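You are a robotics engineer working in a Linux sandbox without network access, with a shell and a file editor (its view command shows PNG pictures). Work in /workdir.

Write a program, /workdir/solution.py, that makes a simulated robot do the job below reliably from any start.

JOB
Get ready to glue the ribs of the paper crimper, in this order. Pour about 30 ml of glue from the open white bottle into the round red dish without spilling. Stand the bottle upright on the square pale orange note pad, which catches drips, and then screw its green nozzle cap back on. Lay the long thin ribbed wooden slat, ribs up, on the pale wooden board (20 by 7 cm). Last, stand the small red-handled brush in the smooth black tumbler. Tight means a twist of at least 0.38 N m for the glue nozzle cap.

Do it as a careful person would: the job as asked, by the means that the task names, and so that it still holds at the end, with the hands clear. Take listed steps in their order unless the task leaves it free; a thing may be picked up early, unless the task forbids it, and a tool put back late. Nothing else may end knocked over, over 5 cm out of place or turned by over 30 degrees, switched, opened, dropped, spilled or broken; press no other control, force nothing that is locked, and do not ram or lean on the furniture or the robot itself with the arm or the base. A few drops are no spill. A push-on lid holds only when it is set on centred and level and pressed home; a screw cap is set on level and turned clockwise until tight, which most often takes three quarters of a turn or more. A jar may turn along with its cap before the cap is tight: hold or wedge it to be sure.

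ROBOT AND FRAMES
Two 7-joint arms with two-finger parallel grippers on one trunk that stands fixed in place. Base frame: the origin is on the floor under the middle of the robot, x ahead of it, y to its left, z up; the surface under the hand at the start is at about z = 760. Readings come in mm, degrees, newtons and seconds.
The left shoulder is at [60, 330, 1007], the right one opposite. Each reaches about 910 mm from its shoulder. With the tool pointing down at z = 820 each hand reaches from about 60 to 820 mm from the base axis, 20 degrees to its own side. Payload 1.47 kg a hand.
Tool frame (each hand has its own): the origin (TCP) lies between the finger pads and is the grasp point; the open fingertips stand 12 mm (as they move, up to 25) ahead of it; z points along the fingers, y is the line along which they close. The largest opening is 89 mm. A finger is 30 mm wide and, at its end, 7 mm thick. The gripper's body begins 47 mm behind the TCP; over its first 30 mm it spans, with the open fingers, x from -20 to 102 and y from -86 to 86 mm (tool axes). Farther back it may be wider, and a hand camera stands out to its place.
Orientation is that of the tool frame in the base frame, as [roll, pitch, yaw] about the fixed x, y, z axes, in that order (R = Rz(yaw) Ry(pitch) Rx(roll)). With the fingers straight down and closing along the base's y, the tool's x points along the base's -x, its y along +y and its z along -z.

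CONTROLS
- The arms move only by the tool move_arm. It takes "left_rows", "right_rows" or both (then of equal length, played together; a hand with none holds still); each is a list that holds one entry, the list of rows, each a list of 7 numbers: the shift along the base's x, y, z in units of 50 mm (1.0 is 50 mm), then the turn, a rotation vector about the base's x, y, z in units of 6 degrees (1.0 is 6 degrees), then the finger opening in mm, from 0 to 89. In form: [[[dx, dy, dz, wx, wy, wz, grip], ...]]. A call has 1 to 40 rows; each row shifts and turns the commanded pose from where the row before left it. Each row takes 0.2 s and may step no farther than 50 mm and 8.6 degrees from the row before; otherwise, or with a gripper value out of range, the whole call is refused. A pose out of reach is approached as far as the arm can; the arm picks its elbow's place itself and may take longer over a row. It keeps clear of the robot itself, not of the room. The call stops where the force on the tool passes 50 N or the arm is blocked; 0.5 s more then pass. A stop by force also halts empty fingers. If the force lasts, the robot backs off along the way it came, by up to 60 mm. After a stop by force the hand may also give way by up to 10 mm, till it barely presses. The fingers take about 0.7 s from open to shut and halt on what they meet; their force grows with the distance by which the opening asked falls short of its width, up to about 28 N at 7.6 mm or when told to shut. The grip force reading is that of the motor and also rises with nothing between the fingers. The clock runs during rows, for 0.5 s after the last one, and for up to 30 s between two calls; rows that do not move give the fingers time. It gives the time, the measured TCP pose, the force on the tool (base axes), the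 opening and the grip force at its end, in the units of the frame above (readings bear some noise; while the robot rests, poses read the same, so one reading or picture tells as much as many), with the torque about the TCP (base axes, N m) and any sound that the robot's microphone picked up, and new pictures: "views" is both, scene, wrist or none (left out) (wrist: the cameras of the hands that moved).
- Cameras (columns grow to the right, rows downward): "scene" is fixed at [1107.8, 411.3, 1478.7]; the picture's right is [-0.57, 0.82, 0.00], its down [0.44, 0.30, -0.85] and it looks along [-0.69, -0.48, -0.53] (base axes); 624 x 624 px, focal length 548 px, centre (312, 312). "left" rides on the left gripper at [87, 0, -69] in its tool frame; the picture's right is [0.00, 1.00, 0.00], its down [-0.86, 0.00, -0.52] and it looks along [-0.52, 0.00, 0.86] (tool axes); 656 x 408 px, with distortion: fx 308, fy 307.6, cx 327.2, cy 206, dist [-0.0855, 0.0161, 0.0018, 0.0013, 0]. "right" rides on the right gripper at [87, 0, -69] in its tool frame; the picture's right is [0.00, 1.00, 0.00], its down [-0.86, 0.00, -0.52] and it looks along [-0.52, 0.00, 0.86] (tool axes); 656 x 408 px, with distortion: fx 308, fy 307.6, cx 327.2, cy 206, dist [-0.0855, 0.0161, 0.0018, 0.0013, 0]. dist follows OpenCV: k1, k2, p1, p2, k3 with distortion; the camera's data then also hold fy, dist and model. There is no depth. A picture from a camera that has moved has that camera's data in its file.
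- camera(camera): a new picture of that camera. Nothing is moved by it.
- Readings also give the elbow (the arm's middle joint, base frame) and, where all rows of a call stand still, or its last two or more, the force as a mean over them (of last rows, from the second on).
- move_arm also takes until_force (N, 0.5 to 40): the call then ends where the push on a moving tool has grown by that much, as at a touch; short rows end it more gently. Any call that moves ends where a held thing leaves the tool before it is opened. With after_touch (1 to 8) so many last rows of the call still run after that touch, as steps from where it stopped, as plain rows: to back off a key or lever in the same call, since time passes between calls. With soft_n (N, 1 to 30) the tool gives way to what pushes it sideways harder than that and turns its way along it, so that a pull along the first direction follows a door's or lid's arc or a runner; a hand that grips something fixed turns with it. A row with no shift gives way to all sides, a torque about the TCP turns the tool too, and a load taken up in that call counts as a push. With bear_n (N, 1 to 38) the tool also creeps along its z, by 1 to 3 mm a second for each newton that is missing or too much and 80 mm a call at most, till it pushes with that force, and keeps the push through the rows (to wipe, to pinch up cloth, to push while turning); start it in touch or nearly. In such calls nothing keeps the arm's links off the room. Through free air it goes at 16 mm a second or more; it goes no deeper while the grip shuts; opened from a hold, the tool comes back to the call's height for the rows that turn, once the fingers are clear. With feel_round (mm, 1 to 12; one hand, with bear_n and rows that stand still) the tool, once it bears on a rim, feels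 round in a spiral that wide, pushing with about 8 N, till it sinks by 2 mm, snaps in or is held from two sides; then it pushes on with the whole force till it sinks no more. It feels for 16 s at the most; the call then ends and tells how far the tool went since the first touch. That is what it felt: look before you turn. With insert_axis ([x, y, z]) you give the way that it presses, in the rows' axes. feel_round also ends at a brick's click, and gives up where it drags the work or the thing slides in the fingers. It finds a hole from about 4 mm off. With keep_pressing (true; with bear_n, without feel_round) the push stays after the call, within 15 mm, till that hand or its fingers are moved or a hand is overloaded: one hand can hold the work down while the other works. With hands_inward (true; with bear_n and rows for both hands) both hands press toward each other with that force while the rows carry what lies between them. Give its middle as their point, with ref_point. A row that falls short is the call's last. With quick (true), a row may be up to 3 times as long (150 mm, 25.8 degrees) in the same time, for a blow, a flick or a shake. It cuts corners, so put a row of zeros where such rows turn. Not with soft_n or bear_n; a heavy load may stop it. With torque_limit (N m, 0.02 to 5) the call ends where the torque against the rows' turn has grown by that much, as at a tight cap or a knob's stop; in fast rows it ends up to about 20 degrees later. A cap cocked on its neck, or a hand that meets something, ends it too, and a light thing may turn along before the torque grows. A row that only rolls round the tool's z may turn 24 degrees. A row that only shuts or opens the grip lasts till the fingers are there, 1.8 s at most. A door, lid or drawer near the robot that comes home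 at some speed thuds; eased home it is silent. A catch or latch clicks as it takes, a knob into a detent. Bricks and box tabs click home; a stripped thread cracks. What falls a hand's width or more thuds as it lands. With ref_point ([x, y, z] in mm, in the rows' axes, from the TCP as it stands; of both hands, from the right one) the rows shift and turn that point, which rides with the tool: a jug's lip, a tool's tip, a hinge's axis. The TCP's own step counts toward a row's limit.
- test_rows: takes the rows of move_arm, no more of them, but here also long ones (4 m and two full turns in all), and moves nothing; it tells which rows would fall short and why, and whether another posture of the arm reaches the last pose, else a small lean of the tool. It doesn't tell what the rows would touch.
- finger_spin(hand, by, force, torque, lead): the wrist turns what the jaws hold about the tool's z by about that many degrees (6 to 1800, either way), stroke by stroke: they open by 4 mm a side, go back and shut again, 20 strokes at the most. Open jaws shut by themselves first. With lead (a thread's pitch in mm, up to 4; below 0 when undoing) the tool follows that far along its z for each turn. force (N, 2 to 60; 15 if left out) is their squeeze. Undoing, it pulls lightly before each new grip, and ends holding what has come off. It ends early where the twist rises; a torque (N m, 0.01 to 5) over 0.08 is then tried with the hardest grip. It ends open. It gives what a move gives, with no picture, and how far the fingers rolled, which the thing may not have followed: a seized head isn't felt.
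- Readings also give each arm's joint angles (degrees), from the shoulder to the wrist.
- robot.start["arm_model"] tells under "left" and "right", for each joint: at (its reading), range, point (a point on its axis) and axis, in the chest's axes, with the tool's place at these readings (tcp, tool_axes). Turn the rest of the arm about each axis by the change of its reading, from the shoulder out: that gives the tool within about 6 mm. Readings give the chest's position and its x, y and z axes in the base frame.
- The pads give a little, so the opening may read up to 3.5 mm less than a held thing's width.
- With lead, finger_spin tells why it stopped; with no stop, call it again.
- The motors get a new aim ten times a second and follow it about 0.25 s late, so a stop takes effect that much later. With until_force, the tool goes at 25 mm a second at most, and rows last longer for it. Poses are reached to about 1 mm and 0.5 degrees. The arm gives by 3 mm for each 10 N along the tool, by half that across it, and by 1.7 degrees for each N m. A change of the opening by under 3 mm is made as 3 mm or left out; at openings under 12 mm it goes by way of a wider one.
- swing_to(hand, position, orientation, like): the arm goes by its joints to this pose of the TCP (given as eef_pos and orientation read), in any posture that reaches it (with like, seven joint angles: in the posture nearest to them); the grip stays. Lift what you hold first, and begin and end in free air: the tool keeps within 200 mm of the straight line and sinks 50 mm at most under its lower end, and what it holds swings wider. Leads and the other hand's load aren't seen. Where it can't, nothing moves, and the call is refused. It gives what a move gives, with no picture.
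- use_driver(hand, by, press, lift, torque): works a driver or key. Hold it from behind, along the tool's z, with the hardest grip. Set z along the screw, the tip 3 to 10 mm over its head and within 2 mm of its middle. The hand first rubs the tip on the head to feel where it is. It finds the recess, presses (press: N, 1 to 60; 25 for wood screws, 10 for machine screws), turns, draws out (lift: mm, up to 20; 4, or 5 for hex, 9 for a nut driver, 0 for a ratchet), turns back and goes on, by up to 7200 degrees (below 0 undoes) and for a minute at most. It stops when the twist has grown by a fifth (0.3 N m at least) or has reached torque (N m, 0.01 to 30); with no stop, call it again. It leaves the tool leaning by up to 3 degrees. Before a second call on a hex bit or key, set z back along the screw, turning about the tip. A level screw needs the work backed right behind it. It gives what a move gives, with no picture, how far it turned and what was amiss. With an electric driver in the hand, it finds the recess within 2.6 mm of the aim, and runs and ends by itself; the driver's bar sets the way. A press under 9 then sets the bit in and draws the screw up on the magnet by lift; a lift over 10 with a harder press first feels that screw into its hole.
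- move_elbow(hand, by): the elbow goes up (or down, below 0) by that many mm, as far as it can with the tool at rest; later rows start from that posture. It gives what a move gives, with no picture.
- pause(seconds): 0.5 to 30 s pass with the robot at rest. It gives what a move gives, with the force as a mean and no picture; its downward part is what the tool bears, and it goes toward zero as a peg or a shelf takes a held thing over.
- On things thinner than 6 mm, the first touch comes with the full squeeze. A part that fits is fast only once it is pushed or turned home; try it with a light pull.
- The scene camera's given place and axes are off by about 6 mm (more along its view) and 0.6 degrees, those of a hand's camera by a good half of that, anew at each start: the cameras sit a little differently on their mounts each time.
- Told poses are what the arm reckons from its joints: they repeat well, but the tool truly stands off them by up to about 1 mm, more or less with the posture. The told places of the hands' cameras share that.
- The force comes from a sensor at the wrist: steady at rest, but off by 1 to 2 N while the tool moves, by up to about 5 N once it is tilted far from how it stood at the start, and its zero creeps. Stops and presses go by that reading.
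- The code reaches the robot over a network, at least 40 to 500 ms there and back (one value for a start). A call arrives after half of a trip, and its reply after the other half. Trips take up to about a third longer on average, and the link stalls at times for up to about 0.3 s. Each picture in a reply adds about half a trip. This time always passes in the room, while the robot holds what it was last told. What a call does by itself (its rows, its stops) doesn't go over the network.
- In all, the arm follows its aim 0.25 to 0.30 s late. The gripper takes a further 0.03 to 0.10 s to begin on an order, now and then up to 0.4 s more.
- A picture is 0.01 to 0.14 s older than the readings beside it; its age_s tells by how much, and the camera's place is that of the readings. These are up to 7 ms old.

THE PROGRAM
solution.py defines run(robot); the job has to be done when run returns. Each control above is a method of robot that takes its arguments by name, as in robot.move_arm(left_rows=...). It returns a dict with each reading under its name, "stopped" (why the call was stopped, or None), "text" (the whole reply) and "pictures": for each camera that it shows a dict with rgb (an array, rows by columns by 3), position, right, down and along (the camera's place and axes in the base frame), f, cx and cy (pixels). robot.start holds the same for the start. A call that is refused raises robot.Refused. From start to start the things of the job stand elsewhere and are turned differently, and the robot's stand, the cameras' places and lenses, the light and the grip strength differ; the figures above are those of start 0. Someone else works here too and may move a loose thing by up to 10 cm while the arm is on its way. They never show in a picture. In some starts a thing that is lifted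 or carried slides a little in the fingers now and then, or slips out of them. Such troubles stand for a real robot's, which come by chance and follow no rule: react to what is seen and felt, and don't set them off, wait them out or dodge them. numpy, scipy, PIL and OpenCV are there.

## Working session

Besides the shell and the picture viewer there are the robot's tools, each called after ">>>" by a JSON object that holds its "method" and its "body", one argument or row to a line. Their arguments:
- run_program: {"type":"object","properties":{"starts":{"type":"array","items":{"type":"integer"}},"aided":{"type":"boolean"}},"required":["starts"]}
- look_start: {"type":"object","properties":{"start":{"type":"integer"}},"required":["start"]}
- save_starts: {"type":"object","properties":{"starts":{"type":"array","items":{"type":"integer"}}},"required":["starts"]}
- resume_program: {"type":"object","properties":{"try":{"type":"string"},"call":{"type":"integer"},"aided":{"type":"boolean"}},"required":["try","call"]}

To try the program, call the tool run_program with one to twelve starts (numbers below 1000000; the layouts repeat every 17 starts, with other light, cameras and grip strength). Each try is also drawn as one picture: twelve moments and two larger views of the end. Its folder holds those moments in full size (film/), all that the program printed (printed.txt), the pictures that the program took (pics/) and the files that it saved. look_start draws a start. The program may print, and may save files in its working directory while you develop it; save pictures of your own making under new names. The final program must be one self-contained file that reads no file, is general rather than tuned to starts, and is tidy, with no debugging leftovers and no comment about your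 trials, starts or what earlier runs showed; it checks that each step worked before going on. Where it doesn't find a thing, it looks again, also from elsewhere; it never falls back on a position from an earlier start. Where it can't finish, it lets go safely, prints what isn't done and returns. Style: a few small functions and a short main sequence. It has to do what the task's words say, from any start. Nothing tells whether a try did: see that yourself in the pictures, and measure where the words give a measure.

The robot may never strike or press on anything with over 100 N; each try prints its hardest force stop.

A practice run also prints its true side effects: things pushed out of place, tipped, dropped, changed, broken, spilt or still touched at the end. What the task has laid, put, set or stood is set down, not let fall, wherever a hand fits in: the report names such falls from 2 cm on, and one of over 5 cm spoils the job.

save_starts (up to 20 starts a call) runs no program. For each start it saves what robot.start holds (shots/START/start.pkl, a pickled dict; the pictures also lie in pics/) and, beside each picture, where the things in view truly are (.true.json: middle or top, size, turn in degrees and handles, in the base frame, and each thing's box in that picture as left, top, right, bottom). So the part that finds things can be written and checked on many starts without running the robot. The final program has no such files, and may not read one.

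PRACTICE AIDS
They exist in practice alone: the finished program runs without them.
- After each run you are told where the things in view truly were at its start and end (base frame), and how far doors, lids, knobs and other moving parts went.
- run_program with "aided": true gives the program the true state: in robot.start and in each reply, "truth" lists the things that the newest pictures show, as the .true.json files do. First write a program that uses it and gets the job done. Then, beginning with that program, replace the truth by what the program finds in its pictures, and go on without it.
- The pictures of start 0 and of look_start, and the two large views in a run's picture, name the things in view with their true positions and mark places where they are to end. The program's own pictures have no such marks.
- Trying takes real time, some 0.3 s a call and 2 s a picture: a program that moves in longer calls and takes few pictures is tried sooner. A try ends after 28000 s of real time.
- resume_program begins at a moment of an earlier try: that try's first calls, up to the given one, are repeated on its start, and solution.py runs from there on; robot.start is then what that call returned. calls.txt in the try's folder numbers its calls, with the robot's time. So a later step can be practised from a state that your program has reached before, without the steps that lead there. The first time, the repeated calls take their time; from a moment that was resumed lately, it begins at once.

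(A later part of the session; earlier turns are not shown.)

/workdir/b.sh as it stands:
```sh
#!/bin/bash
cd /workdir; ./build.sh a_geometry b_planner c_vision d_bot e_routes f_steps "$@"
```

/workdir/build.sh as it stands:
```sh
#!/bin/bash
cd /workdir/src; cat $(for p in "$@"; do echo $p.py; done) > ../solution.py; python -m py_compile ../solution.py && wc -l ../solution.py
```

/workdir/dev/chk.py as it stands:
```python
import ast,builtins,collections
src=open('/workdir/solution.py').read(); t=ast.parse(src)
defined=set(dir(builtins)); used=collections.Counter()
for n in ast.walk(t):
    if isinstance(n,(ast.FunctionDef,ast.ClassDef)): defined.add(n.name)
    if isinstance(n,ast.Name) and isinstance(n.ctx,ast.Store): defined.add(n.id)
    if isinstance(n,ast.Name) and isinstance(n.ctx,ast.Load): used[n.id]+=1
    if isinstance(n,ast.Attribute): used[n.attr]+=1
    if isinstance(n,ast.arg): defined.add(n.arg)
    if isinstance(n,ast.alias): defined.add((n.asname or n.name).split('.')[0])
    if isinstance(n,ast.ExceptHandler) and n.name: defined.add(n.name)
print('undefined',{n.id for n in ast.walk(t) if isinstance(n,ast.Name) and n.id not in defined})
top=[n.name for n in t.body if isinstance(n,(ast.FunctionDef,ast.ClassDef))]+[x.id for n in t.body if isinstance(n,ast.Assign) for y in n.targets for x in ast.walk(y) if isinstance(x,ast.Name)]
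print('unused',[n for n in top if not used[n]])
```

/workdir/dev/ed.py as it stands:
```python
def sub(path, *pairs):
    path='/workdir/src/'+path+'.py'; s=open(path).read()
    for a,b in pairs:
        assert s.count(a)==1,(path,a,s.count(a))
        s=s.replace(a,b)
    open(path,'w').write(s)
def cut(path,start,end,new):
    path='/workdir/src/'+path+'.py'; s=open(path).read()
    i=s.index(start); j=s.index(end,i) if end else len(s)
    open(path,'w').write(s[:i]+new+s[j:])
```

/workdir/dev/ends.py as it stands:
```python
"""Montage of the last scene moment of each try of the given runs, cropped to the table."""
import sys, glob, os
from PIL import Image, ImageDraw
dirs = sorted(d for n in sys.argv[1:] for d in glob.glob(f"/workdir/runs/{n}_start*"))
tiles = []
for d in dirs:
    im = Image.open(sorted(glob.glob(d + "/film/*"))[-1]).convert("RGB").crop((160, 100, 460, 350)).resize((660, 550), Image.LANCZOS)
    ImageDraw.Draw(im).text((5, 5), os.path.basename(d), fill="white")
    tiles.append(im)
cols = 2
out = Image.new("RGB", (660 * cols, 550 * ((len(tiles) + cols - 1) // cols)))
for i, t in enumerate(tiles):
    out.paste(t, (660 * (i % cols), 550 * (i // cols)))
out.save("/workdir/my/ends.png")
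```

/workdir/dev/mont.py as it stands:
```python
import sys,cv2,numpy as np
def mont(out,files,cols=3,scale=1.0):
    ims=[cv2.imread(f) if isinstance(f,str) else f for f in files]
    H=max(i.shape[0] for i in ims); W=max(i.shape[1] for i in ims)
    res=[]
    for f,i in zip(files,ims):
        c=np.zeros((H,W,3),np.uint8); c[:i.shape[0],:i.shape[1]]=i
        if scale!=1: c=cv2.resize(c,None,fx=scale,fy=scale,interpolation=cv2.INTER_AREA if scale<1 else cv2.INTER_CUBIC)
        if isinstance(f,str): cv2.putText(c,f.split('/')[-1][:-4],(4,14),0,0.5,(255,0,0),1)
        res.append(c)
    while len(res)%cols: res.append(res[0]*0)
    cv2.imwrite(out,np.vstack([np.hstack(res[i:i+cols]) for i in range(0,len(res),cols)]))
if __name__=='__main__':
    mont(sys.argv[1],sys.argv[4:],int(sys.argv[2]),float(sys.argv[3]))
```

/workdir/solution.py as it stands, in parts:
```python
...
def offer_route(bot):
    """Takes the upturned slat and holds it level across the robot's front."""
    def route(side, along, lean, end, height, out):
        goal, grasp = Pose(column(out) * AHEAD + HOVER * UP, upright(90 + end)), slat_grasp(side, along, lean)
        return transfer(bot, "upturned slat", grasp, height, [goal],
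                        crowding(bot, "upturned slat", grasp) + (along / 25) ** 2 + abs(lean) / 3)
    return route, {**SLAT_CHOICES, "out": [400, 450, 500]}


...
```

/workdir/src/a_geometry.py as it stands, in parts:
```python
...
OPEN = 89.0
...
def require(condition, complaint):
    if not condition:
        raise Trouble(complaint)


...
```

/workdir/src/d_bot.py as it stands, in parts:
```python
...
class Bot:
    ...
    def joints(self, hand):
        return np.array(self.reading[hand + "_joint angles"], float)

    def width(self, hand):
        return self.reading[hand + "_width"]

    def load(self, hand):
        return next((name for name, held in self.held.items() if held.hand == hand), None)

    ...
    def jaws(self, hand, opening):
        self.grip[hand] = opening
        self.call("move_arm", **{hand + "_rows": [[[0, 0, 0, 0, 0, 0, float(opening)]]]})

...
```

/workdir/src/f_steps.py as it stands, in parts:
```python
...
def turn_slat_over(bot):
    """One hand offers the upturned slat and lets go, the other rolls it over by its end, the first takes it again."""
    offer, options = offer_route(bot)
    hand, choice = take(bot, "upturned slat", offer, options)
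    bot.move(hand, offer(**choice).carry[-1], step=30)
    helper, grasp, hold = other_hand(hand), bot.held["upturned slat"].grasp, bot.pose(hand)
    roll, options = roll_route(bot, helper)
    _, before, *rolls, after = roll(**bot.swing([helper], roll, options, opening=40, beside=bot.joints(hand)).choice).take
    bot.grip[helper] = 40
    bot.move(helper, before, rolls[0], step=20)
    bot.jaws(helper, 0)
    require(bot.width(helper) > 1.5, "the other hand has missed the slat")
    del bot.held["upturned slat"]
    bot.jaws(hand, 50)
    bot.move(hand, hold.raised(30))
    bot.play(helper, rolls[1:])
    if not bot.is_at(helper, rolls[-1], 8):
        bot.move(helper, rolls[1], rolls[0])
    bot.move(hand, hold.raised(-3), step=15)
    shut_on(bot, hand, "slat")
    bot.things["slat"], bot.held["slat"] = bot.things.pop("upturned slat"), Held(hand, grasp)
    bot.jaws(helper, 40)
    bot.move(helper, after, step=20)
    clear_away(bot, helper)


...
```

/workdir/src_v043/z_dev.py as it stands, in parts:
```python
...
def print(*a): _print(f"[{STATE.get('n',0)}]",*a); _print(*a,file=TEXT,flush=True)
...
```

```bash
cd /workdir && grep -B16 "^\[ 89 " runs/046_start315/log.txt | cut -c1-220 | sed 's/lay_slat\/turn_slat_over/TSO/'; python dev/mont.py my/m.png 2 1.0 runs/046_start315/film/03_84s.png runs/046_start315/film/08_223s.png $(ls runs/046_start315/pics/*.png | sed -n '28,29p')
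```

```text
[ 74 t= 153.9] find upturned slat score 0.68/115 [506.0, -160.0, 760.0] 4.0 err [1.3, -2.3, -11.5] yaw -1 tilt 0/180
[ 74 t= 153.9] find upturned slat score 0.78/117 [505.0, -159.0, 772.0] 5.0 err [0.2, -0.9, 0.5] yaw -0 tilt 0/180
[ 74 t= 153.9] survey bottle score 0.50/389 moved [0.4, -0.4, 0.0] [0.0, 0.0, -0.0] err [-0.4, 0.7, 0.0] yaw -8 tilt 0/0
[ 74 t= 153.9] TSO/take/swing plan 0.2 right {'side': 0, 'along': 0, 'lean': 0, 'end': 180, 'height': 30, 'out': 450} [39.0, -0.0, -18.0, 110.0, 0.0, 70.0, 17.0]
[ 76 t= 187.1] TSO/take/seize/watch upturned slat score 0.62/39 moved [0.3, -0.1, 0.0] [0.0, 0.0, -0.0] err [0.5, -1.1, 0.5] yaw -1 tilt 0/180
[ 76 t= 187.1] TSO/take/seize/watch upturned slat score 0.62/39 moved [-0.1, -0.1, 0.0] [0.0, 0.0, -0.0] err [0.1, -1.1, 0.5] yaw -1 tilt 0/180
[ 78 t= 189.3] TSO/take/seize/watch upturned slat score 0.63/39 moved [0.3, 0.3, 0.0] [0.0, 0.0, 0.0] err [0.8, -0.7, 0.5] yaw -0 tilt 0/180
[ 78 t= 189.3] TSO/take/seize/watch upturned slat score 0.63/39 moved [0.2, 0.2, 0.0] [0.0, 0.0, 0.0] err [0.7, -0.9, 0.5] yaw -0 tilt 0/180
[ 80 t= 191.1] TSO/take/seize/watch upturned slat score 0.63/39 moved [-0.4, 0.2, 0.0] [0.0, 0.0, 0.0] err [0.4, -0.5, 0.5] yaw -0 tilt 0/180
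[ 80 t= 191.1] TSO/take/seize/watch upturned slat score 0.64/39 moved [-0.5, 0.2, 0.0] [0.0, 0.0, -0.0] err [0.3, -0.6, 0.5] yaw -0 tilt 0/180
[ 82 t= 192.9] TSO/take/seize/watch upturned slat score 0.46/37 moved [0.4, 0.8, 0.0] [0.0, 0.0, 1.0] err [0.7, 0.3, 0.5] yaw 1 tilt 0/180
[ 82 t= 192.9] TSO/take/seize/watch upturned slat score 0.59/37 moved [0.3, 0.2, 0.0] [0.0, 0.0, 0.0] err [0.6, -0.3, 0.5] yaw -0 tilt 0/180
[ 85 t= 198.8] TSO/take/seize/touch_down/play right [505.1, -158.1, 796.2] [179.9, -0.2, 4.5] F [0.3, -0.1, 1.1] T [0.02, 0.01, 0.0] w 36.5 the force on the tool changed by
[ 86 t= 200.0] TSO/take/seize/shut_on/jaws right [505.4, -157.9, 797.3] [179.9, -0.3, 4.5] F [0.0, 0.6, 2.4] T [0.05, -0.08, -0.02] w 19.7 
[ 87 t= 200.0] TSO/take/seize/watch upturned slat score 0.39/20 moved [-7.9, 1.0, 0.0] [0.0, 0.0, 0.0] err [-7.3, 0.0, 0.5] yaw 1 tilt 0/180
[ 87 t= 200.0] TSO/take/seize/watch upturned slat score 0.37/14 moved [-158.0, -1.7, 0.0] [0.0, 0.0, 2.0] err [-156.7, -14.8, 0.5] yaw 2 tilt 0/180
[ 89 t= 205.1] TSO/swing plan 0.7 left {'way': -1} [-54.0, 47.0, 41.0, 112.0, -124.0, -79.0, 129.0]
```

View /workdir/my/m.png

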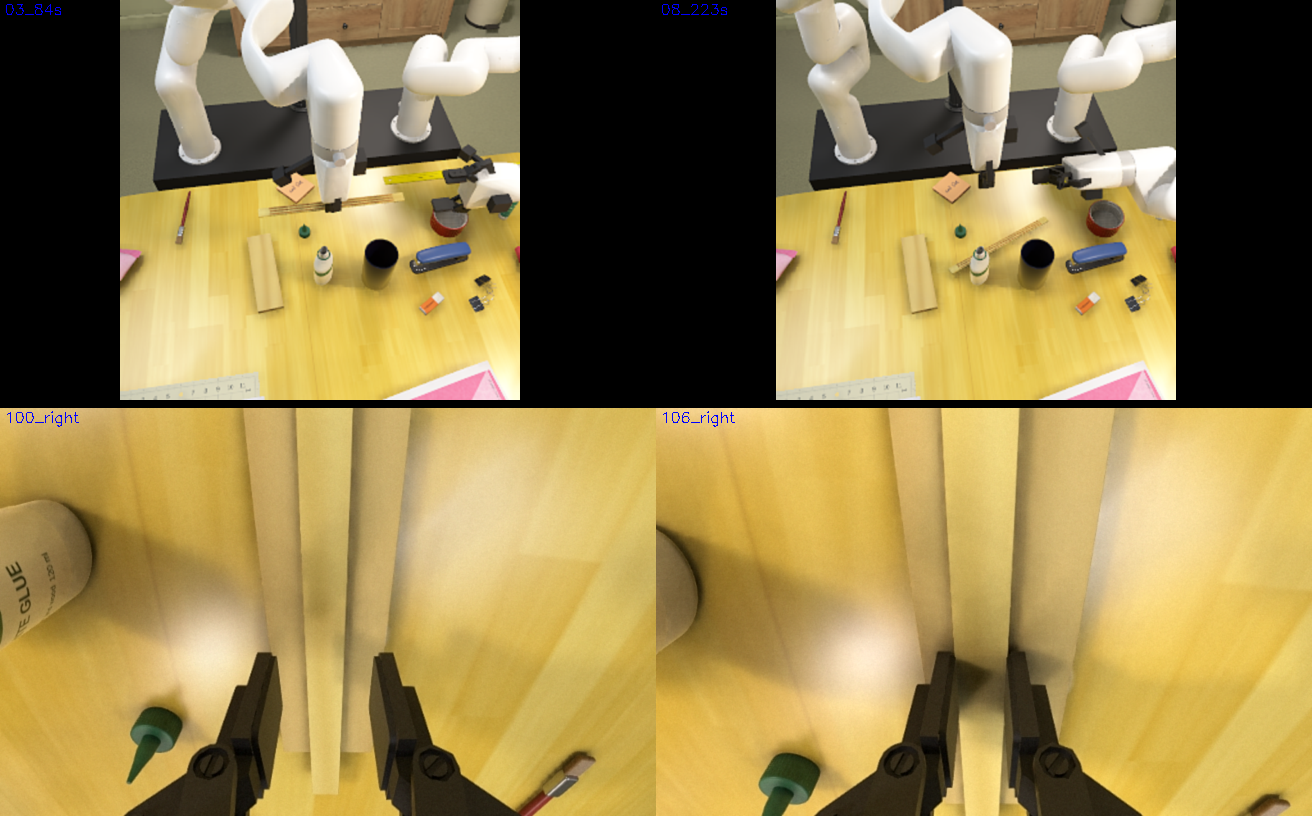

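```bash
cd /workdir/dev && python - <<'E'
from ed import *
sub('f_steps',
("options, opening=40, beside=bot.joints(hand)).choice).take\n    bot.grip[helper] = 40\n","options, beside=bot.joints(hand)).choice).take\n    bot.grip[helper] = OPEN\n"),
('require(bot.width(helper) > 1.5, "the other hand has missed the slat")','require(1.5 < bot.width(helper) < 8, "the other hand has missed the slat")'),
("    bot.jaws(helper, 40)\n","    bot.jaws(helper, OPEN)\n"))
E
cd .. && ./b.sh z_dev x7
```

```text
1467 ../solution.py
```

>>> {"method": "run_program", "body": {
  "starts": [315,318,319,320],
  "aided": true
}}

```text
start 315: the program ran to its end; ended at 292 s after 139 calls; force stops 0; side effects: none; picture: runs/047_start315/film.png
truly, at the start (base frame, mm): white glue bottle middle [533.0, -19.0, 823.0], turned -30.0 degrees; glue dish middle [432.0, 323.0, 783.0], turned -102.0 degrees; sticky notes middle [262.0, -58.0, 765.0], turned 132.0 degrees; three-rib crimper slat middle [677.0, -117.0, 762.0], turned -84.0 degrees; scrap board middle [505.0, -159.0, 766.0], turned 5.0 degrees; glue brush middle [318.0, -360.0, 765.0], turned -8.0 degrees; black tumbler middle [557.0, 105.0, 823.0], turned 133.0 degrees; glue nozzle cap middle [410.0, -50.0, 783.0], turned 90.0 degrees
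truly, at the end (base frame, mm): white glue bottle middle [533.0, -19.0, 823.0], turned -30.0 degrees; glue dish middle [432.0, 323.0, 783.0], turned -102.0 degrees; sticky notes middle [262.0, -58.0, 765.0], turned 132.0 degrees; three-rib crimper slat middle [506.0, -159.0, 774.0], turned 5.0 degrees; scrap board middle [505.0, -155.0, 766.0], turned 3.0 degrees; glue brush middle [318.0, -360.0, 765.0], turned -8.0 degrees; black tumbler middle [557.0, 105.0, 823.0], turned 133.0 degrees; glue stick cap middle [430.0, 480.0, 842.0], turned 90.0 degrees; glue stick middle [430.0, 480.0, 804.0], turned 90.0 degrees; bone folder middle [340.0, 530.0, 763.0], turned 90.0 degrees; finished prop bag middle [500.0, -600.0, 783.0]; yardstick middle [270.0, 650.0, 761.0], turned 90.0 degrees; spring clamp arm middle [382.0, 699.0, 773.0], turned to -0.0 degrees (shut 0.0, open 36.0); spring clamp middle [413.0, 695.0, 773.0], turned 90.0 degrees; stapler arm middle [535.0, 272.0, 801.0], turned to -0.0 degrees (shut 0.0, open 9.0); stapler middle [535.0, 270.0, 776.0], turned 98.0 degrees
truly, parts that move: stapler arm turns from 0 (shut) to 9 (open) degrees: -0 at the start, -0 to -0 on the way, -0 at the end; binder clip handle turns from 0 (shut) to 42 (open) degrees: -0 at the start, -0 to -0 on the way, -0 at the end; binder clip handle turns from 0 (shut) to 42 (open) degrees: -0 at the start, -0 to -0 on the way, -0 at the end; spring clamp arm turns from 0 (shut) to 36 (open) degrees: -0 at the start, -0 to -0 on the way, -0 at the end; left glasses arm turns from 0 (shut) to 72 (open) degrees: 0 at the start, 0 to 0 on the way, 0 at the end
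[33] Beginning again: the upturned slat slipped out of the fingers.
[73] Beginning again: the slat slipped out of the fingers.
[139] Done, with about 2 ml of glue in the dish.

start 318: the program ran to its end; ended at 274 s after 128 calls; force stops 0; side effects: none; picture: runs/047_start318/film.png
truly, at the start (base frame, mm): white glue bottle middle [522.0, -167.0, 823.0], turned -150.0 degrees; glue dish middle [411.0, 86.0, 783.0], turned 173.0 degrees; sticky notes middle [265.0, 144.0, 765.0], turned -94.0 degrees; three-rib crimper slat middle [634.0, -108.0, 762.0], turned -88.0 degrees; scrap board middle [542.0, -325.0, 766.0], turned -77.0 degrees; glue brush middle [334.0, -159.0, 765.0], turned -79.0 degrees; black tumbler middle [566.0, 114.0, 823.0], turned -65.0 degrees; glue nozzle cap middle [410.0, -50.0, 783.0], turned 90.0 degrees
truly, at the end (base frame, mm): white glue bottle middle [522.0, -167.0, 823.0], turned -150.0 degrees; glue dish middle [411.0, 86.0, 783.0], turned 173.0 degrees; sticky notes middle [265.0, 144.0, 765.0], turned -94.0 degrees; three-rib crimper slat middle [546.0, -347.0, 774.0], turned -76.0 degrees; scrap board middle [542.0, -325.0, 766.0], turned -77.0 degrees; glue brush middle [334.0, -159.0, 765.0], turned -79.0 degrees; black tumbler middle [566.0, 114.0, 823.0], turned -65.0 degrees; glue stick cap middle [430.0, 480.0, 842.0], turned 90.0 degrees; glue stick middle [430.0, 480.0, 804.0], turned 90.0 degrees; bone folder middle [340.0, 530.0, 763.0], turned 90.0 degrees; finished prop bag middle [500.0, -600.0, 783.0]; yardstick middle [270.0, 650.0, 761.0], turned 90.0 degrees; spring clamp arm middle [382.0, 699.0, 773.0], turned to -0.0 degrees (shut 0.0, open 36.0); spring clamp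 middle [413.0, 695.0, 773.0], turned 90.0 degrees; stapler arm middle [535.0, 271.0, 801.0], turned to -0.0 degrees (shut 0.0, open 9.0); stapler middle [535.0, 270.0, 776.0], turned 98.0 degrees
truly, parts that move: stapler arm turns from 0 (shut) to 9 (open) degrees: -0 at the start, -0 to -0 on the way, -0 at the end; binder clip handle turns from 0 (shut) to 42 (open) degrees: -0 at the start, -0 to -0 on the way, -0 at the end; binder clip handle turns from 0 (shut) to 42 (open) degrees: -0 at the start, -0 to -0 on the way, -0 at the end; spring clamp arm turns from 0 (shut) to 36 (open) degrees: -0 at the start, -0 to -0 on the way, -0 at the end
[128] Done, with about 2 ml of glue in the dish.

start 319: the program ran to its end; ended at 185 s after 92 calls; force stops 0; side effects: none; picture: runs/047_start319/film.png
truly, at the start (base frame, mm): white glue bottle middle [304.0, -15.0, 823.0], turned 128.0 degrees; glue dish middle [416.0, 204.0, 783.0], turned 39.0 degrees; sticky notes middle [400.0, 50.0, 765.0], turned 90.0 degrees; three-rib crimper slat middle [668.0, -140.0, 762.0], turned 84.0 degrees; scrap board middle [541.0, -76.0, 766.0], turned -119.0 degrees; glue brush middle [403.0, -375.0, 765.0], turned -25.0 degrees; black tumbler middle [709.0, 72.0, 823.0], turned -21.0 degrees; glue nozzle cap middle [410.0, -50.0, 783.0], turned 90.0 degrees; stapler arm middle [535.0, 272.0, 801.0], turned to -0.0 degrees (shut 0.0, open 9.0); stapler middle [535.0, 270.0, 776.0], turned 98.0 degrees
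truly, at the end (base frame, mm): white glue bottle middle [304.0, -15.0, 823.0], turned 128.0 degrees; glue dish middle [416.0, 204.0, 783.0], turned 39.0 degrees; sticky notes middle [400.0, 50.0, 765.0], turned 90.0 degrees; three-rib crimper slat middle [541.0, -71.0, 774.0], turned 60.0 degrees; scrap board middle [541.0, -76.0, 766.0], turned -119.0 degrees; glue brush middle [403.0, -375.0, 765.0], turned -25.0 degrees; black tumbler middle [709.0, 72.0, 823.0], turned -21.0 degrees; glue stick cap middle [430.0, 480.0, 842.0], turned 90.0 degrees; glue stick middle [430.0, 480.0, 804.0], turned 90.0 degrees; bone folder middle [340.0, 530.0, 763.0], turned 90.0 degrees; finished prop bag middle [500.0, -600.0, 783.0]; yardstick middle [270.0, 650.0, 761.0], turned 90.0 degrees; spring clamp arm middle [382.0, 699.0, 773.0], turned to -0.0 degrees (shut 0.0, open 36.0); spring clamp middle [413.0, 695.0, 773.0], turned 90.0 degrees; stapler arm middle [535.0, 272.0, 801.0], turned to -0.0 degrees (shut 0.0, open 9.0); stapler middle [535.0, 270.0, 776.0], turned 98.0 degrees
truly, parts that move: stapler arm turns from 0 (shut) to 9 (open) degrees: -0 at the start, -0 to -0 on the way, -0 at the end; binder clip handle turns from 0 (shut) to 42 (open) degrees: -0 at the start, -0 to -0 on the way, -0 at the end; binder clip handle turns from 0 (shut) to 42 (open) degrees: -0 at the start, -0 to -0 on the way, -0 at the end; left glasses arm turns from 0 (shut) to 72 (open) degrees: 0 at the start, 0 to 0 on the way, 0 at the end; spring clamp arm turns from 0 (shut) to 36 (open) degrees: -0 at the start, -0 to -0 on the way, -0 at the end
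[26] Beginning again: the upturned slat is not where it was.
[92] Done, with about 2 ml of glue in the dish.

start 320: the program ran to its end; ended at 435 s after 199 calls; force stops 0; side effects: none; picture: runs/047_start320/film.png
truly, at the start (base frame, mm): white glue bottle middle [593.0, -48.0, 823.0], turned 74.0 degrees; glue dish middle [410.0, 331.0, 783.0], turned -155.0 degrees; sticky notes middle [349.0, 40.0, 765.0], turned -31.0 degrees; three-rib crimper slat middle [669.0, -172.0, 762.0], turned -100.0 degrees; scrap board middle [581.0, -327.0, 766.0], turned -86.0 degrees; glue brush middle [350.0, -214.0, 765.0], turned -165.0 degrees; black tumbler middle [651.0, 127.0, 823.0], turned -93.0 degrees; glue nozzle cap middle [410.0, -50.0, 783.0], turned 90.0 degrees; stapler arm middle [535.0, 272.0, 801.0], turned to -0.0 degrees (shut 0.0, open 9.0); stapler middle [535.0, 270.0, 776.0], turned 98.0 degrees; glue stick cap middle [430.0, 480.0, 842.0], turned 90.0 degrees
truly, at the end (base frame, mm): white glue bottle middle [593.0, -48.0, 823.0], turned 74.0 degrees; glue dish middle [410.0, 331.0, 783.0], turned -155.0 degrees; sticky notes middle [349.0, 40.0, 765.0], turned -31.0 degrees; three-rib crimper slat middle [578.0, -324.0, 774.0], turned 93.0 degrees; scrap board middle [587.0, -327.0, 766.0], turned -89.0 degrees; glue brush middle [350.0, -214.0, 765.0], turned -165.0 degrees; black tumbler middle [651.0, 127.0, 823.0], turned -93.0 degrees; glue stick cap middle [430.0, 480.0, 842.0], turned 90.0 degrees; glue stick middle [430.0, 480.0, 804.0], turned 90.0 degrees; bone folder middle [340.0, 530.0, 763.0], turned 90.0 degrees; finished prop bag middle [500.0, -600.0, 783.0]; yardstick middle [270.0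, 650.0, 761.0], turned 90.0 degrees; spring clamp arm middle [382.0, 699.0, 773.0], turned to -0.0 degrees (shut 0.0, open 36.0); spring clamp middle [413.0, 695.0, 773.0], turned 90.0 degrees; stapler arm middle [535.0, 272.0, 801.0], turned to -0.0 degrees (shut 0.0, open 9.0); stapler middle [535.0, 270.0, 776.0], turned 98.0 degrees
truly, parts that move: stapler arm turns from 0 (shut) to 9 (open) degrees: -0 at the start, -0 to -0 on the way, -0 at the end; binder clip handle turns from 0 (shut) to 42 (open) degrees: -0 at the start, -0 to -0 on the way, -0 at the end; binder clip handle turns from 0 (shut) to 42 (open) degrees: -0 at the start, -0 to -0 on the way, -0 at the end; spring clamp arm turns from 0 (shut) to 36 (open) degrees: -0 at the start, -0 to -0 on the way, -0 at the end; binder clip handle turns from 0 (shut) to 42 (open) degrees: -0 at the start, -0 to -0 on the way, -0 at the end; left glasses arm turns from 0 (shut) to 72 (open) degrees: 0 at the start, 0 to 0 on the way, 0 at the end
[47] Beginning again: no way was found that is in reach and clear.
[51] Putting the slat back: no way was found that is in reach and clear.
[112] Beginning again: the arm has no posture for the way.
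[199] Done, with about 2 ml of glue in the dish.
```

```bash
cd /workdir && for s in 315 319 320; do echo == $s; grep -h "Beginning\|Putting\|over.* plan\|over.*POSTURE\|POSTURE.*over\|REFUSED\|over/jaws\|left the tool" runs/047_start$s/log.txt | sed 's/lay_slat\///; s/turn_slat_over/TSO/' | cut -c1-190; done; grep -B6 "not where" runs/047_start319/log.txt | cut -c1-200
```

```text
== 315
[ 18 t=  27.2] TSO/take/swing plan 0.4 right {'side': 180, 'along': 0, 'lean': 0, 'end': 0, 'height': 190, 'out': 500} [67.0, 56.0, -88.0, 73.0, 57.0, 98.0, 76.0]
[ 33 t=  79.2] REFUSED TSO/move/play the upturned slat slipped out of the fingers
Beginning again: the upturned slat slipped out of the fingers.
[ 73 t= 170.7] REFUSED set_down/move/play the slat slipped out of the fingers
Beginning again: the slat slipped out of the fingers.
== 319
[ 18 t=  25.8] TSO/take/swing plan 0.3 right {'side': 180, 'along': 0, 'lean': 0, 'end': 0, 'height': 150, 'out': 450} [29.0, 24.0, -14.0, 79.0, 6.0, 78.0, 112.0]
Beginning again: the upturned slat is not where it was.
== 320
[ 18 t=  25.5] TSO/take/swing plan 0.6 right {'side': 0, 'along': -10, 'lean': 0, 'end': 180, 'height': 190, 'out': 500} [-20.0, 26.0, 45.0, 83.0, -19.0, 79.0, -54.0]
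[ 33 t=  78.2] TSO/swing plan 1.1 left {'way': -1} [134.0, -52.0, -141.0, 97.0, -124.0, -80.0, 136.0]
[ 34 t=  81.3] POSTURE TSO/swing/begin left [134.0, -52.0, -141.0, 97.0, -124.0, -80.0, 136.0] -> [89.0, -87.0, -90.0, 128.0, 4.0, 53.0, -2.0]
[ 37 t=  89.3] TSO/jaws left [501.3, 129.6, 1013.7] [-89.9, 0.4, 179.9] F [0.2, 0.3, 1.0] T [0.16, -0.03, -0.01] w 4.9 
Beginning again: no way was found that is in reach and clear.
Putting the slat back: no way was found that is in reach and clear.
[ 93 t= 190.5] TSO/take/swing plan 0.2 right {'side': 180, 'along': 0, 'lean': 0, 'end': 0, 'height': 60, 'out': 400} [35.0, 10.0, -39.0, 100.0, 7.0, 72.0, 81.0]
[108 t= 240.7] TSO/swing plan 0.5 left {'way': 1} [99.0, -73.0, -102.0, 119.0, -158.0, -57.0, -23.0]
[109 t= 244.9] POSTURE TSO/swing/begin left [99.0, -73.0, -102.0, 119.0, -158.0, -57.0, -23.0] -> [69.0, -68.0, -87.0, 147.0, 25.0, 58.0, 160.0]
[110 t= 249.3] POSTURE TSO/swing/begin left [120.0, -41.0, -137.0, 124.0, -124.0, -78.0, 123.0] -> [69.0, -77.0, -88.0, 148.0, 17.0, 55.0, -12.0]
[111 t= 250.3] POSTURE TSO/swing/begin left [-59.0, 40.0, 41.0, 125.0, -123.0, -79.0, 122.0] -> [69.0, -77.0, -88.0, 148.0, 17.0, 55.0, -12.0]
[112 t= 254.3] POSTURE TSO/swing/begin left [107.0, -54.0, -119.0, 122.0, -137.0, -67.0, -44.0] -> [68.0, -37.0, -88.0, 144.0, 51.0, 76.0, 139.0]
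Beginning again: the arm has no posture for the way.
[144 t= 307.1] TSO/take/swing plan 0.3 right {'side': 0, 'along': 0, 'lean': 0, 'end': 0, 'height': 190, 'out': 500} [57.0, 18.0, -68.0, 100.0, 17.0, 74.0, -109.0]
[159 t= 359.8] TSO/swing plan 2.0 left {'way': 1} [118.0, -76.0, -105.0, 92.0, -159.0, -64.0, -17.0]
[162 t= 369.4] TSO/jaws left [500.4, 128.4, 1012.4] [-90.0, -0.1, 180.0] F [0.1, 0.4, 0.6] T [0.18, -0.03, 0.01] w 4.9 
[172 t= 390.3] POSTURE TSO/clear_away/park/go_to/swing/begin left [109.0, -98.0, -20.0, 110.0, -59.0, 157.0, 55.0] -> [61.0, -68.0, -43.0, 118.0, -44.0, 114.0, 20.0]
[ 22 t=  61.3] turn_slat_over/take/seize/watch slat score 0.69/63 moved [0.4, 0.8, 0.0] [0.0, 0.0, 0.0] err [1.1, 1.2, 0.5] yaw 0 tilt 0/0
[ 22 t=  61.3] turn_slat_over/take/seize/watch slat score 0.70/63 moved [0.7, 0.8, 0.0] [0.0, 0.0, 0.0] err [1.1, 1.6, 0.5] yaw 0 tilt 0/0
[ 24 t=  63.0] turn_slat_over/take/seize/watch slat score 0.68/63 moved [0.9, 0.2, 0.0] [0.0, 0.0, 0.0] err [1.0, 2.1, 0.5] yaw 0 tilt 0/0
[ 24 t=  63.0] turn_slat_over/take/seize/watch slat score 0.69/63 moved [0.9, 0.2, 0.0] [0.0, 0.0, 0.0] err [0.9, 2.1, 0.5] yaw 0 tilt 0/0
[ 26 t=  64.8] turn_slat_over/take/seize/watch slat score -0.00/57 moved [-6.7, 15.4, 0.0] [0.0, 0.0, 1.0] err [52.0, 69.0, 0.5] yaw 0 tilt 0/0
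[ 26 t=  64.8] turn_slat_over/take/seize/watch slat score 0.02/29 moved [-125.8, 3.2, 0.0] [0.0, 0.0, -1.0] err [52.3, -50.7, 0.5] yaw -2 tilt 0/0
Beginning again: the upturned slat is not where it was.
```

```bash
cd /workdir/dev && python - <<'E'
from ed import *
sub('e_routes',('"out": [400, 450, 500]','"out": [450, 480, 510]'))
E
cd .. && ./b.sh && python dev/chk.py && awk 'length>150' solution.py | wc -l
```

```text
1384 ../solution.py
undefined set()
unused ['run']
2
```

>>> {"method": "run_program", "body": {
  "starts": [414,415,416,417],
  "aided": false
}}

```text
start 414: the program ran to its end; ended at 612 s after 297 calls; force stops 0; side effects: none; picture: runs/048_start414/film.png
truly, at the start (base frame, mm): white glue bottle middle [367.0, 136.0, 823.0], turned 113.0 degrees; glue dish middle [401.0, 401.0, 783.0], turned -158.0 degrees; sticky notes middle [257.0, -21.0, 765.0], turned -27.0 degrees; three-rib crimper slat middle [668.0, -90.0, 762.0], turned 84.0 degrees; scrap board middle [526.0, -296.0, 766.0], turned 118.0 degrees; glue brush middle [345.0, -223.0, 765.0], turned -119.0 degrees; black tumbler middle [556.0, 125.0, 823.0], turned 1.0 degrees; glue nozzle cap middle [410.0, 0.0, 783.0], turned 90.0 degrees
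truly, at the end (base frame, mm): white glue bottle middle [255.0, -20.0, 833.0], turned 46.0 degrees; glue dish middle [401.0, 401.0, 783.0], turned -158.0 degrees; sticky notes middle [257.0, -21.0, 765.0], turned -27.0 degrees; three-rib crimper slat middle [529.0, -300.0, 774.0], turned -62.0 degrees; scrap board middle [527.0, -296.0, 766.0], turned 118.0 degrees; glue brush middle [549.0, 109.0, 847.0], turned -111.0 degrees; black tumbler middle [556.0, 125.0, 823.0], turned 1.0 degrees; glue stick cap middle [430.0, 531.0, 842.0], turned 89.0 degrees; glue stick middle [430.0, 531.0, 804.0], turned 89.0 degrees; bone folder middle [340.0, 580.0, 763.0], turned 90.0 degrees; finished prop bag middle [500.0, -550.0, 783.0]; yardstick middle [270.0, 700.0, 761.0], turned 90.0 degrees; stapler arm middle [535.0, 322.0, 801.0], turned to -0.0 degrees (shut 0.0, open 9.0); spring clamp arm middle [382.0, 749.0, 773.0], turned to -0.0 degrees (shut 0.0, open 36.0); stapler middle [535.0, 320.0, 776.0], turned 98.0 degrees; spring clamp middle [412.0, 745.0, 773.0], turned 90.0 degrees
truly, parts that move: stapler arm turns from 0 (shut) to 9 (open) degrees: -0 at the start, -0 to -0 on the way, -0 at the end; binder clip handle turns from 0 (shut) to 42 (open) degrees: -0 at the start, -0 to -0 on the way, -0 at the end; binder clip handle turns from 0 (shut) to 42 (open) degrees: -0 at the start, -0 to -0 on the way, -0 at the end; spring clamp arm turns from 0 (shut) to 36 (open) degrees: -0 at the start, -0 to -0 on the way, -0 at the end; binder clip handle turns from 0 (shut) to 42 (open) degrees: -0 at the start, -0 to -0 on the way, -0 at the end; left glasses arm turns from 0 (shut) to 72 (open) degrees: 0 at the start, 0 to 0 on the way, 0 at the end
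Done, with about 30 ml of glue in the dish.

start 415: the program ran to its end; ended at 515 s after 313 calls; force stops 0; side effects: none; picture: runs/048_start415/film.png
truly, at the start (base frame, mm): white glue bottle middle [572.0, 70.0, 823.0], turned 149.0 degrees; glue dish middle [370.0, 119.0, 783.0], turned -156.0 degrees; sticky notes middle [370.0, -70.0, 765.0], turned -21.0 degrees; three-rib crimper slat middle [785.0, -90.0, 763.0], turned -166.0 degrees; scrap board middle [594.0, -129.0, 766.0], turned -89.0 degrees; glue brush middle [423.0, -242.0, 765.0], turned 133.0 degrees; black tumbler middle [727.0, 94.0, 823.0], turned 51.0 degrees; glue nozzle cap middle [460.0, -50.0, 783.0], turned 90.0 degrees; stapler arm middle [585.0, 272.0, 801.0], turned to -0.0 degrees (shut 0.0, open 9.0); stapler middle [585.0, 270.0, 776.0], turned 98.0 degrees
truly, at the end (base frame, mm): white glue bottle middle [372.0, -70.0, 833.0], turned 165.0 degrees; glue dish middle [370.0, 119.0, 783.0], turned -156.0 degrees; sticky notes middle [371.0, -70.0, 765.0], turned -21.0 degrees; three-rib crimper slat middle [594.0, -129.0, 774.0], turned -89.0 degrees; scrap board middle [594.0, -129.0, 766.0], turned -89.0 degrees; glue brush middle [736.0, 113.0, 848.0], turned 58.0 degrees; black tumbler middle [727.0, 94.0, 823.0], turned 51.0 degrees; glue stick cap middle [480.0, 480.0, 842.0], turned 90.0 degrees; glue stick middle [480.0, 480.0, 804.0], turned 90.0 degrees; bone folder middle [390.0, 530.0, 763.0], turned 90.0 degrees; yardstick middle [320.0, 650.0, 761.0], turned 90.0 degrees; spring clamp arm middle [432.0, 699.0, 773.0], turned to -0.0 degrees (shut 0.0, open 36.0); finished prop bag middle [550.0, -600.0, 783.0]; spring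 clamp middle [463.0, 695.0, 773.0], turned 90.0 degrees
truly, parts that move: stapler arm turns from 0 (shut) to 9 (open) degrees: -0 at the start, -0 to -0 on the way, -0 at the end; binder clip handle turns from 0 (shut) to 42 (open) degrees: -0 at the start, -0 to -0 on the way, -0 at the end; binder clip handle turns from 0 (shut) to 42 (open) degrees: -0 at the start, -0 to -0 on the way, -0 at the end; spring clamp arm turns from 0 (shut) to 36 (open) degrees: -0 at the start, -0 to -0 on the way, -0 at the end; binder clip handle turns from 0 (shut) to 42 (open) degrees: -0 at the start, -0 to -0 on the way, -0 at the end
Done, with about 31 ml of glue in the dish.

start 416: the program ran to its end; ended at 512 s after 322 calls; force stops 0; side effects: none; picture: runs/048_start416/film.png
truly, at the start (base frame, mm): white glue bottle middle [603.0, -241.0, 823.0], turned -153.0 degrees; glue dish middle [463.0, 152.0, 783.0], turned -92.0 degrees; sticky notes middle [306.0, 88.0, 765.0], turned 94.0 degrees; three-rib crimper slat middle [678.0, -273.0, 762.0], turned -91.0 degrees; scrap board middle [559.0, -381.0, 766.0], turned 130.0 degrees; glue brush middle [332.0, -168.0, 765.0], turned 67.0 degrees; black tumbler middle [720.0, 56.0, 823.0], turned -123.0 degrees; glue nozzle cap middle [460.0, -100.0, 783.0], turned 90.0 degrees; stapler arm middle [585.0, 222.0, 801.0], turned to -0.0 degrees (shut 0.0, open 9.0); stapler middle [585.0, 220.0, 776.0], turned 98.0 degrees
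truly, at the end (base frame, mm): white glue bottle middle [307.0, 90.0, 833.0], turned -30.0 degrees; glue dish middle [463.0, 152.0, 783.0], turned -92.0 degrees; sticky notes middle [307.0, 88.0, 765.0], turned 94.0 degrees; three-rib crimper slat middle [561.0, -379.0, 774.0], turned -50.0 degrees; scrap board middle [559.0, -381.0, 766.0], turned 130.0 degrees; glue brush middle [713.0, 41.0, 847.0], turned -106.0 degrees; black tumbler middle [720.0, 56.0, 823.0], turned -123.0 degrees; glue stick cap middle [480.0, 430.0, 842.0], turned 90.0 degrees; glue stick middle [480.0, 430.0, 804.0], turned 90.0 degrees; bone folder middle [390.0, 480.0, 763.0], turned 90.0 degrees; yardstick middle [320.0, 600.0, 761.0], turned 90.0 degrees; spring clamp arm middle [432.0, 649.0, 773.0], turned to -0.0 degrees (shut 0.0, open 36.0); spring clamp middle [463.0, 645.0, 773.0], turned 90.0 degrees; finished prop bag middle [550.0, -650.0, 783.0]
truly, parts that move: stapler arm turns from 0 (shut) to 9 (open) degrees: -0 at the start, -0 to -0 on the way, -0 at the end; binder clip handle turns from 0 (shut) to 42 (open) degrees: -0 at the start, -0 to -0 on the way, -0 at the end; binder clip handle turns from 0 (shut) to 42 (open) degrees: -0 at the start, -0 to -0 on the way, -0 at the end; left glasses arm turns from 0 (shut) to 72 (open) degrees: 0 at the start, 0 to 0 on the way, 0 at the end; spring clamp arm turns from 0 (shut) to 36 (open) degrees: -0 at the start, -0 to -0 on the way, -0 at the end; binder clip handle turns from 0 (shut) to 42 (open) degrees: -0 at the start, -0 to -0 on the way, -0 at the end
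Done, with about 31 ml of glue in the dish.

start 417: the program ran to its end; ended at 491 s after 300 calls; force stops 0; side effects: none; picture: runs/048_start417/film.png
truly, at the start (base frame, mm): white glue bottle middle [533.0, -19.0, 823.0], turned -30.0 degrees; glue dish middle [432.0, 323.0, 783.0], turned -102.0 degrees; sticky notes middle [262.0, -58.0, 765.0], turned 132.0 degrees; three-rib crimper slat middle [677.0, -117.0, 762.0], turned -84.0 degrees; scrap board middle [505.0, -159.0, 766.0], turned 5.0 degrees; glue brush middle [318.0, -360.0, 765.0], turned -8.0 degrees; black tumbler middle [557.0, 105.0, 823.0], turned 133.0 degrees; glue nozzle cap middle [410.0, -50.0, 783.0], turned 90.0 degrees
truly, at the end (base frame, mm): white glue bottle middle [258.0, -51.0, 833.0], turned -57.0 degrees; glue dish middle [432.0, 323.0, 783.0], turned -102.0 degrees; sticky notes middle [263.0, -58.0, 765.0], turned 132.0 degrees; three-rib crimper slat middle [502.0, -158.0, 774.0], turned -175.0 degrees; scrap board middle [505.0, -159.0, 766.0], turned 5.0 degrees; glue brush middle [565.0, 121.0, 847.0], turned 64.0 degrees; black tumbler middle [557.0, 105.0, 823.0], turned 133.0 degrees; glue stick cap middle [430.0, 480.0, 842.0], turned 90.0 degrees; glue stick middle [430.0, 480.0, 804.0], turned 90.0 degrees; bone folder middle [340.0, 530.0, 763.0], turned 90.0 degrees; finished prop bag middle [500.0, -600.0, 783.0]; yardstick middle [270.0, 650.0, 761.0], turned 90.0 degrees; spring clamp arm middle [382.0, 699.0, 773.0], turned to -0.0 degrees (shut 0.0, open 36.0); spring clamp middle [413.0, 695.0, 773.0], turned 90.0 degrees; stapler arm middle [535.0, 272.0, 801.0], turned to -0.0 degrees (shut 0.0, open 9.0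); stapler middle [535.0, 270.0, 776.0], turned 98.0 degrees
truly, parts that move: stapler arm turns from 0 (shut) to 9 (open) degrees: -0 at the start, -0 to -0 on the way, -0 at the end; binder clip handle turns from 0 (shut) to 42 (open) degrees: -0 at the start, -0 to -0 on the way, -0 at the end; binder clip handle turns from 0 (shut) to 42 (open) degrees: -0 at the start, -0 to -0 on the way, -0 at the end; spring clamp arm turns from 0 (shut) to 36 (open) degrees: -0 at the start, -0 to -0 on the way, -0 at the end; left glasses arm turns from 0 (shut) to 72 (open) degrees: 0 at the start, 0 to 0 on the way, 0 at the end; binder clip handle turns from 0 (shut) to 42 (open) degrees: -0 at the start, -0 to -0 on the way, -0 at the end
Done, with about 33 ml of glue in the dish.
```

```bash
cd /workdir && python dev/ends.py 048; python - <<'E'
import pickle,glob,numpy as np
for d in sorted(glob.glob('/workdir/runs/0[34]*')):
    s=int(d.split('start')[1])
    if s%17!=6: continue
    try: L=pickle.load(open(d+'/log.pkl','rb'))
    except Exception: continue
    seq=[(e['n'],np.round(e['truth']['glue stick']['centre'],1).tolist(),e['truth']['glue stick']['yaw']) for e in L if 'glue stick' in e['truth']]
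    print(d,seq[:1],seq[-1:])
E
```

```text
/workdir/runs/031_start210 [(4, [430.0, 530.0, 804.0], 90.0)] [(64, [430.0, 530.0, 804.0], 90.0)]
/workdir/runs/032_start210 [(2, [430.0, 530.0, 804.0], 90.0)] [(226, [430.0, 530.0, 804.0], 90.0)]
/workdir/runs/038_start227 [(14, [430.0, 530.0, 804.0], 90.0)] [(111, [430.0, 530.0, 804.0], 90.0)]
/workdir/runs/039_start227 [(14, [430.0, 530.0, 804.0], 90.0)] [(308, [430.0, 530.0, 804.0], 90.0)]
```

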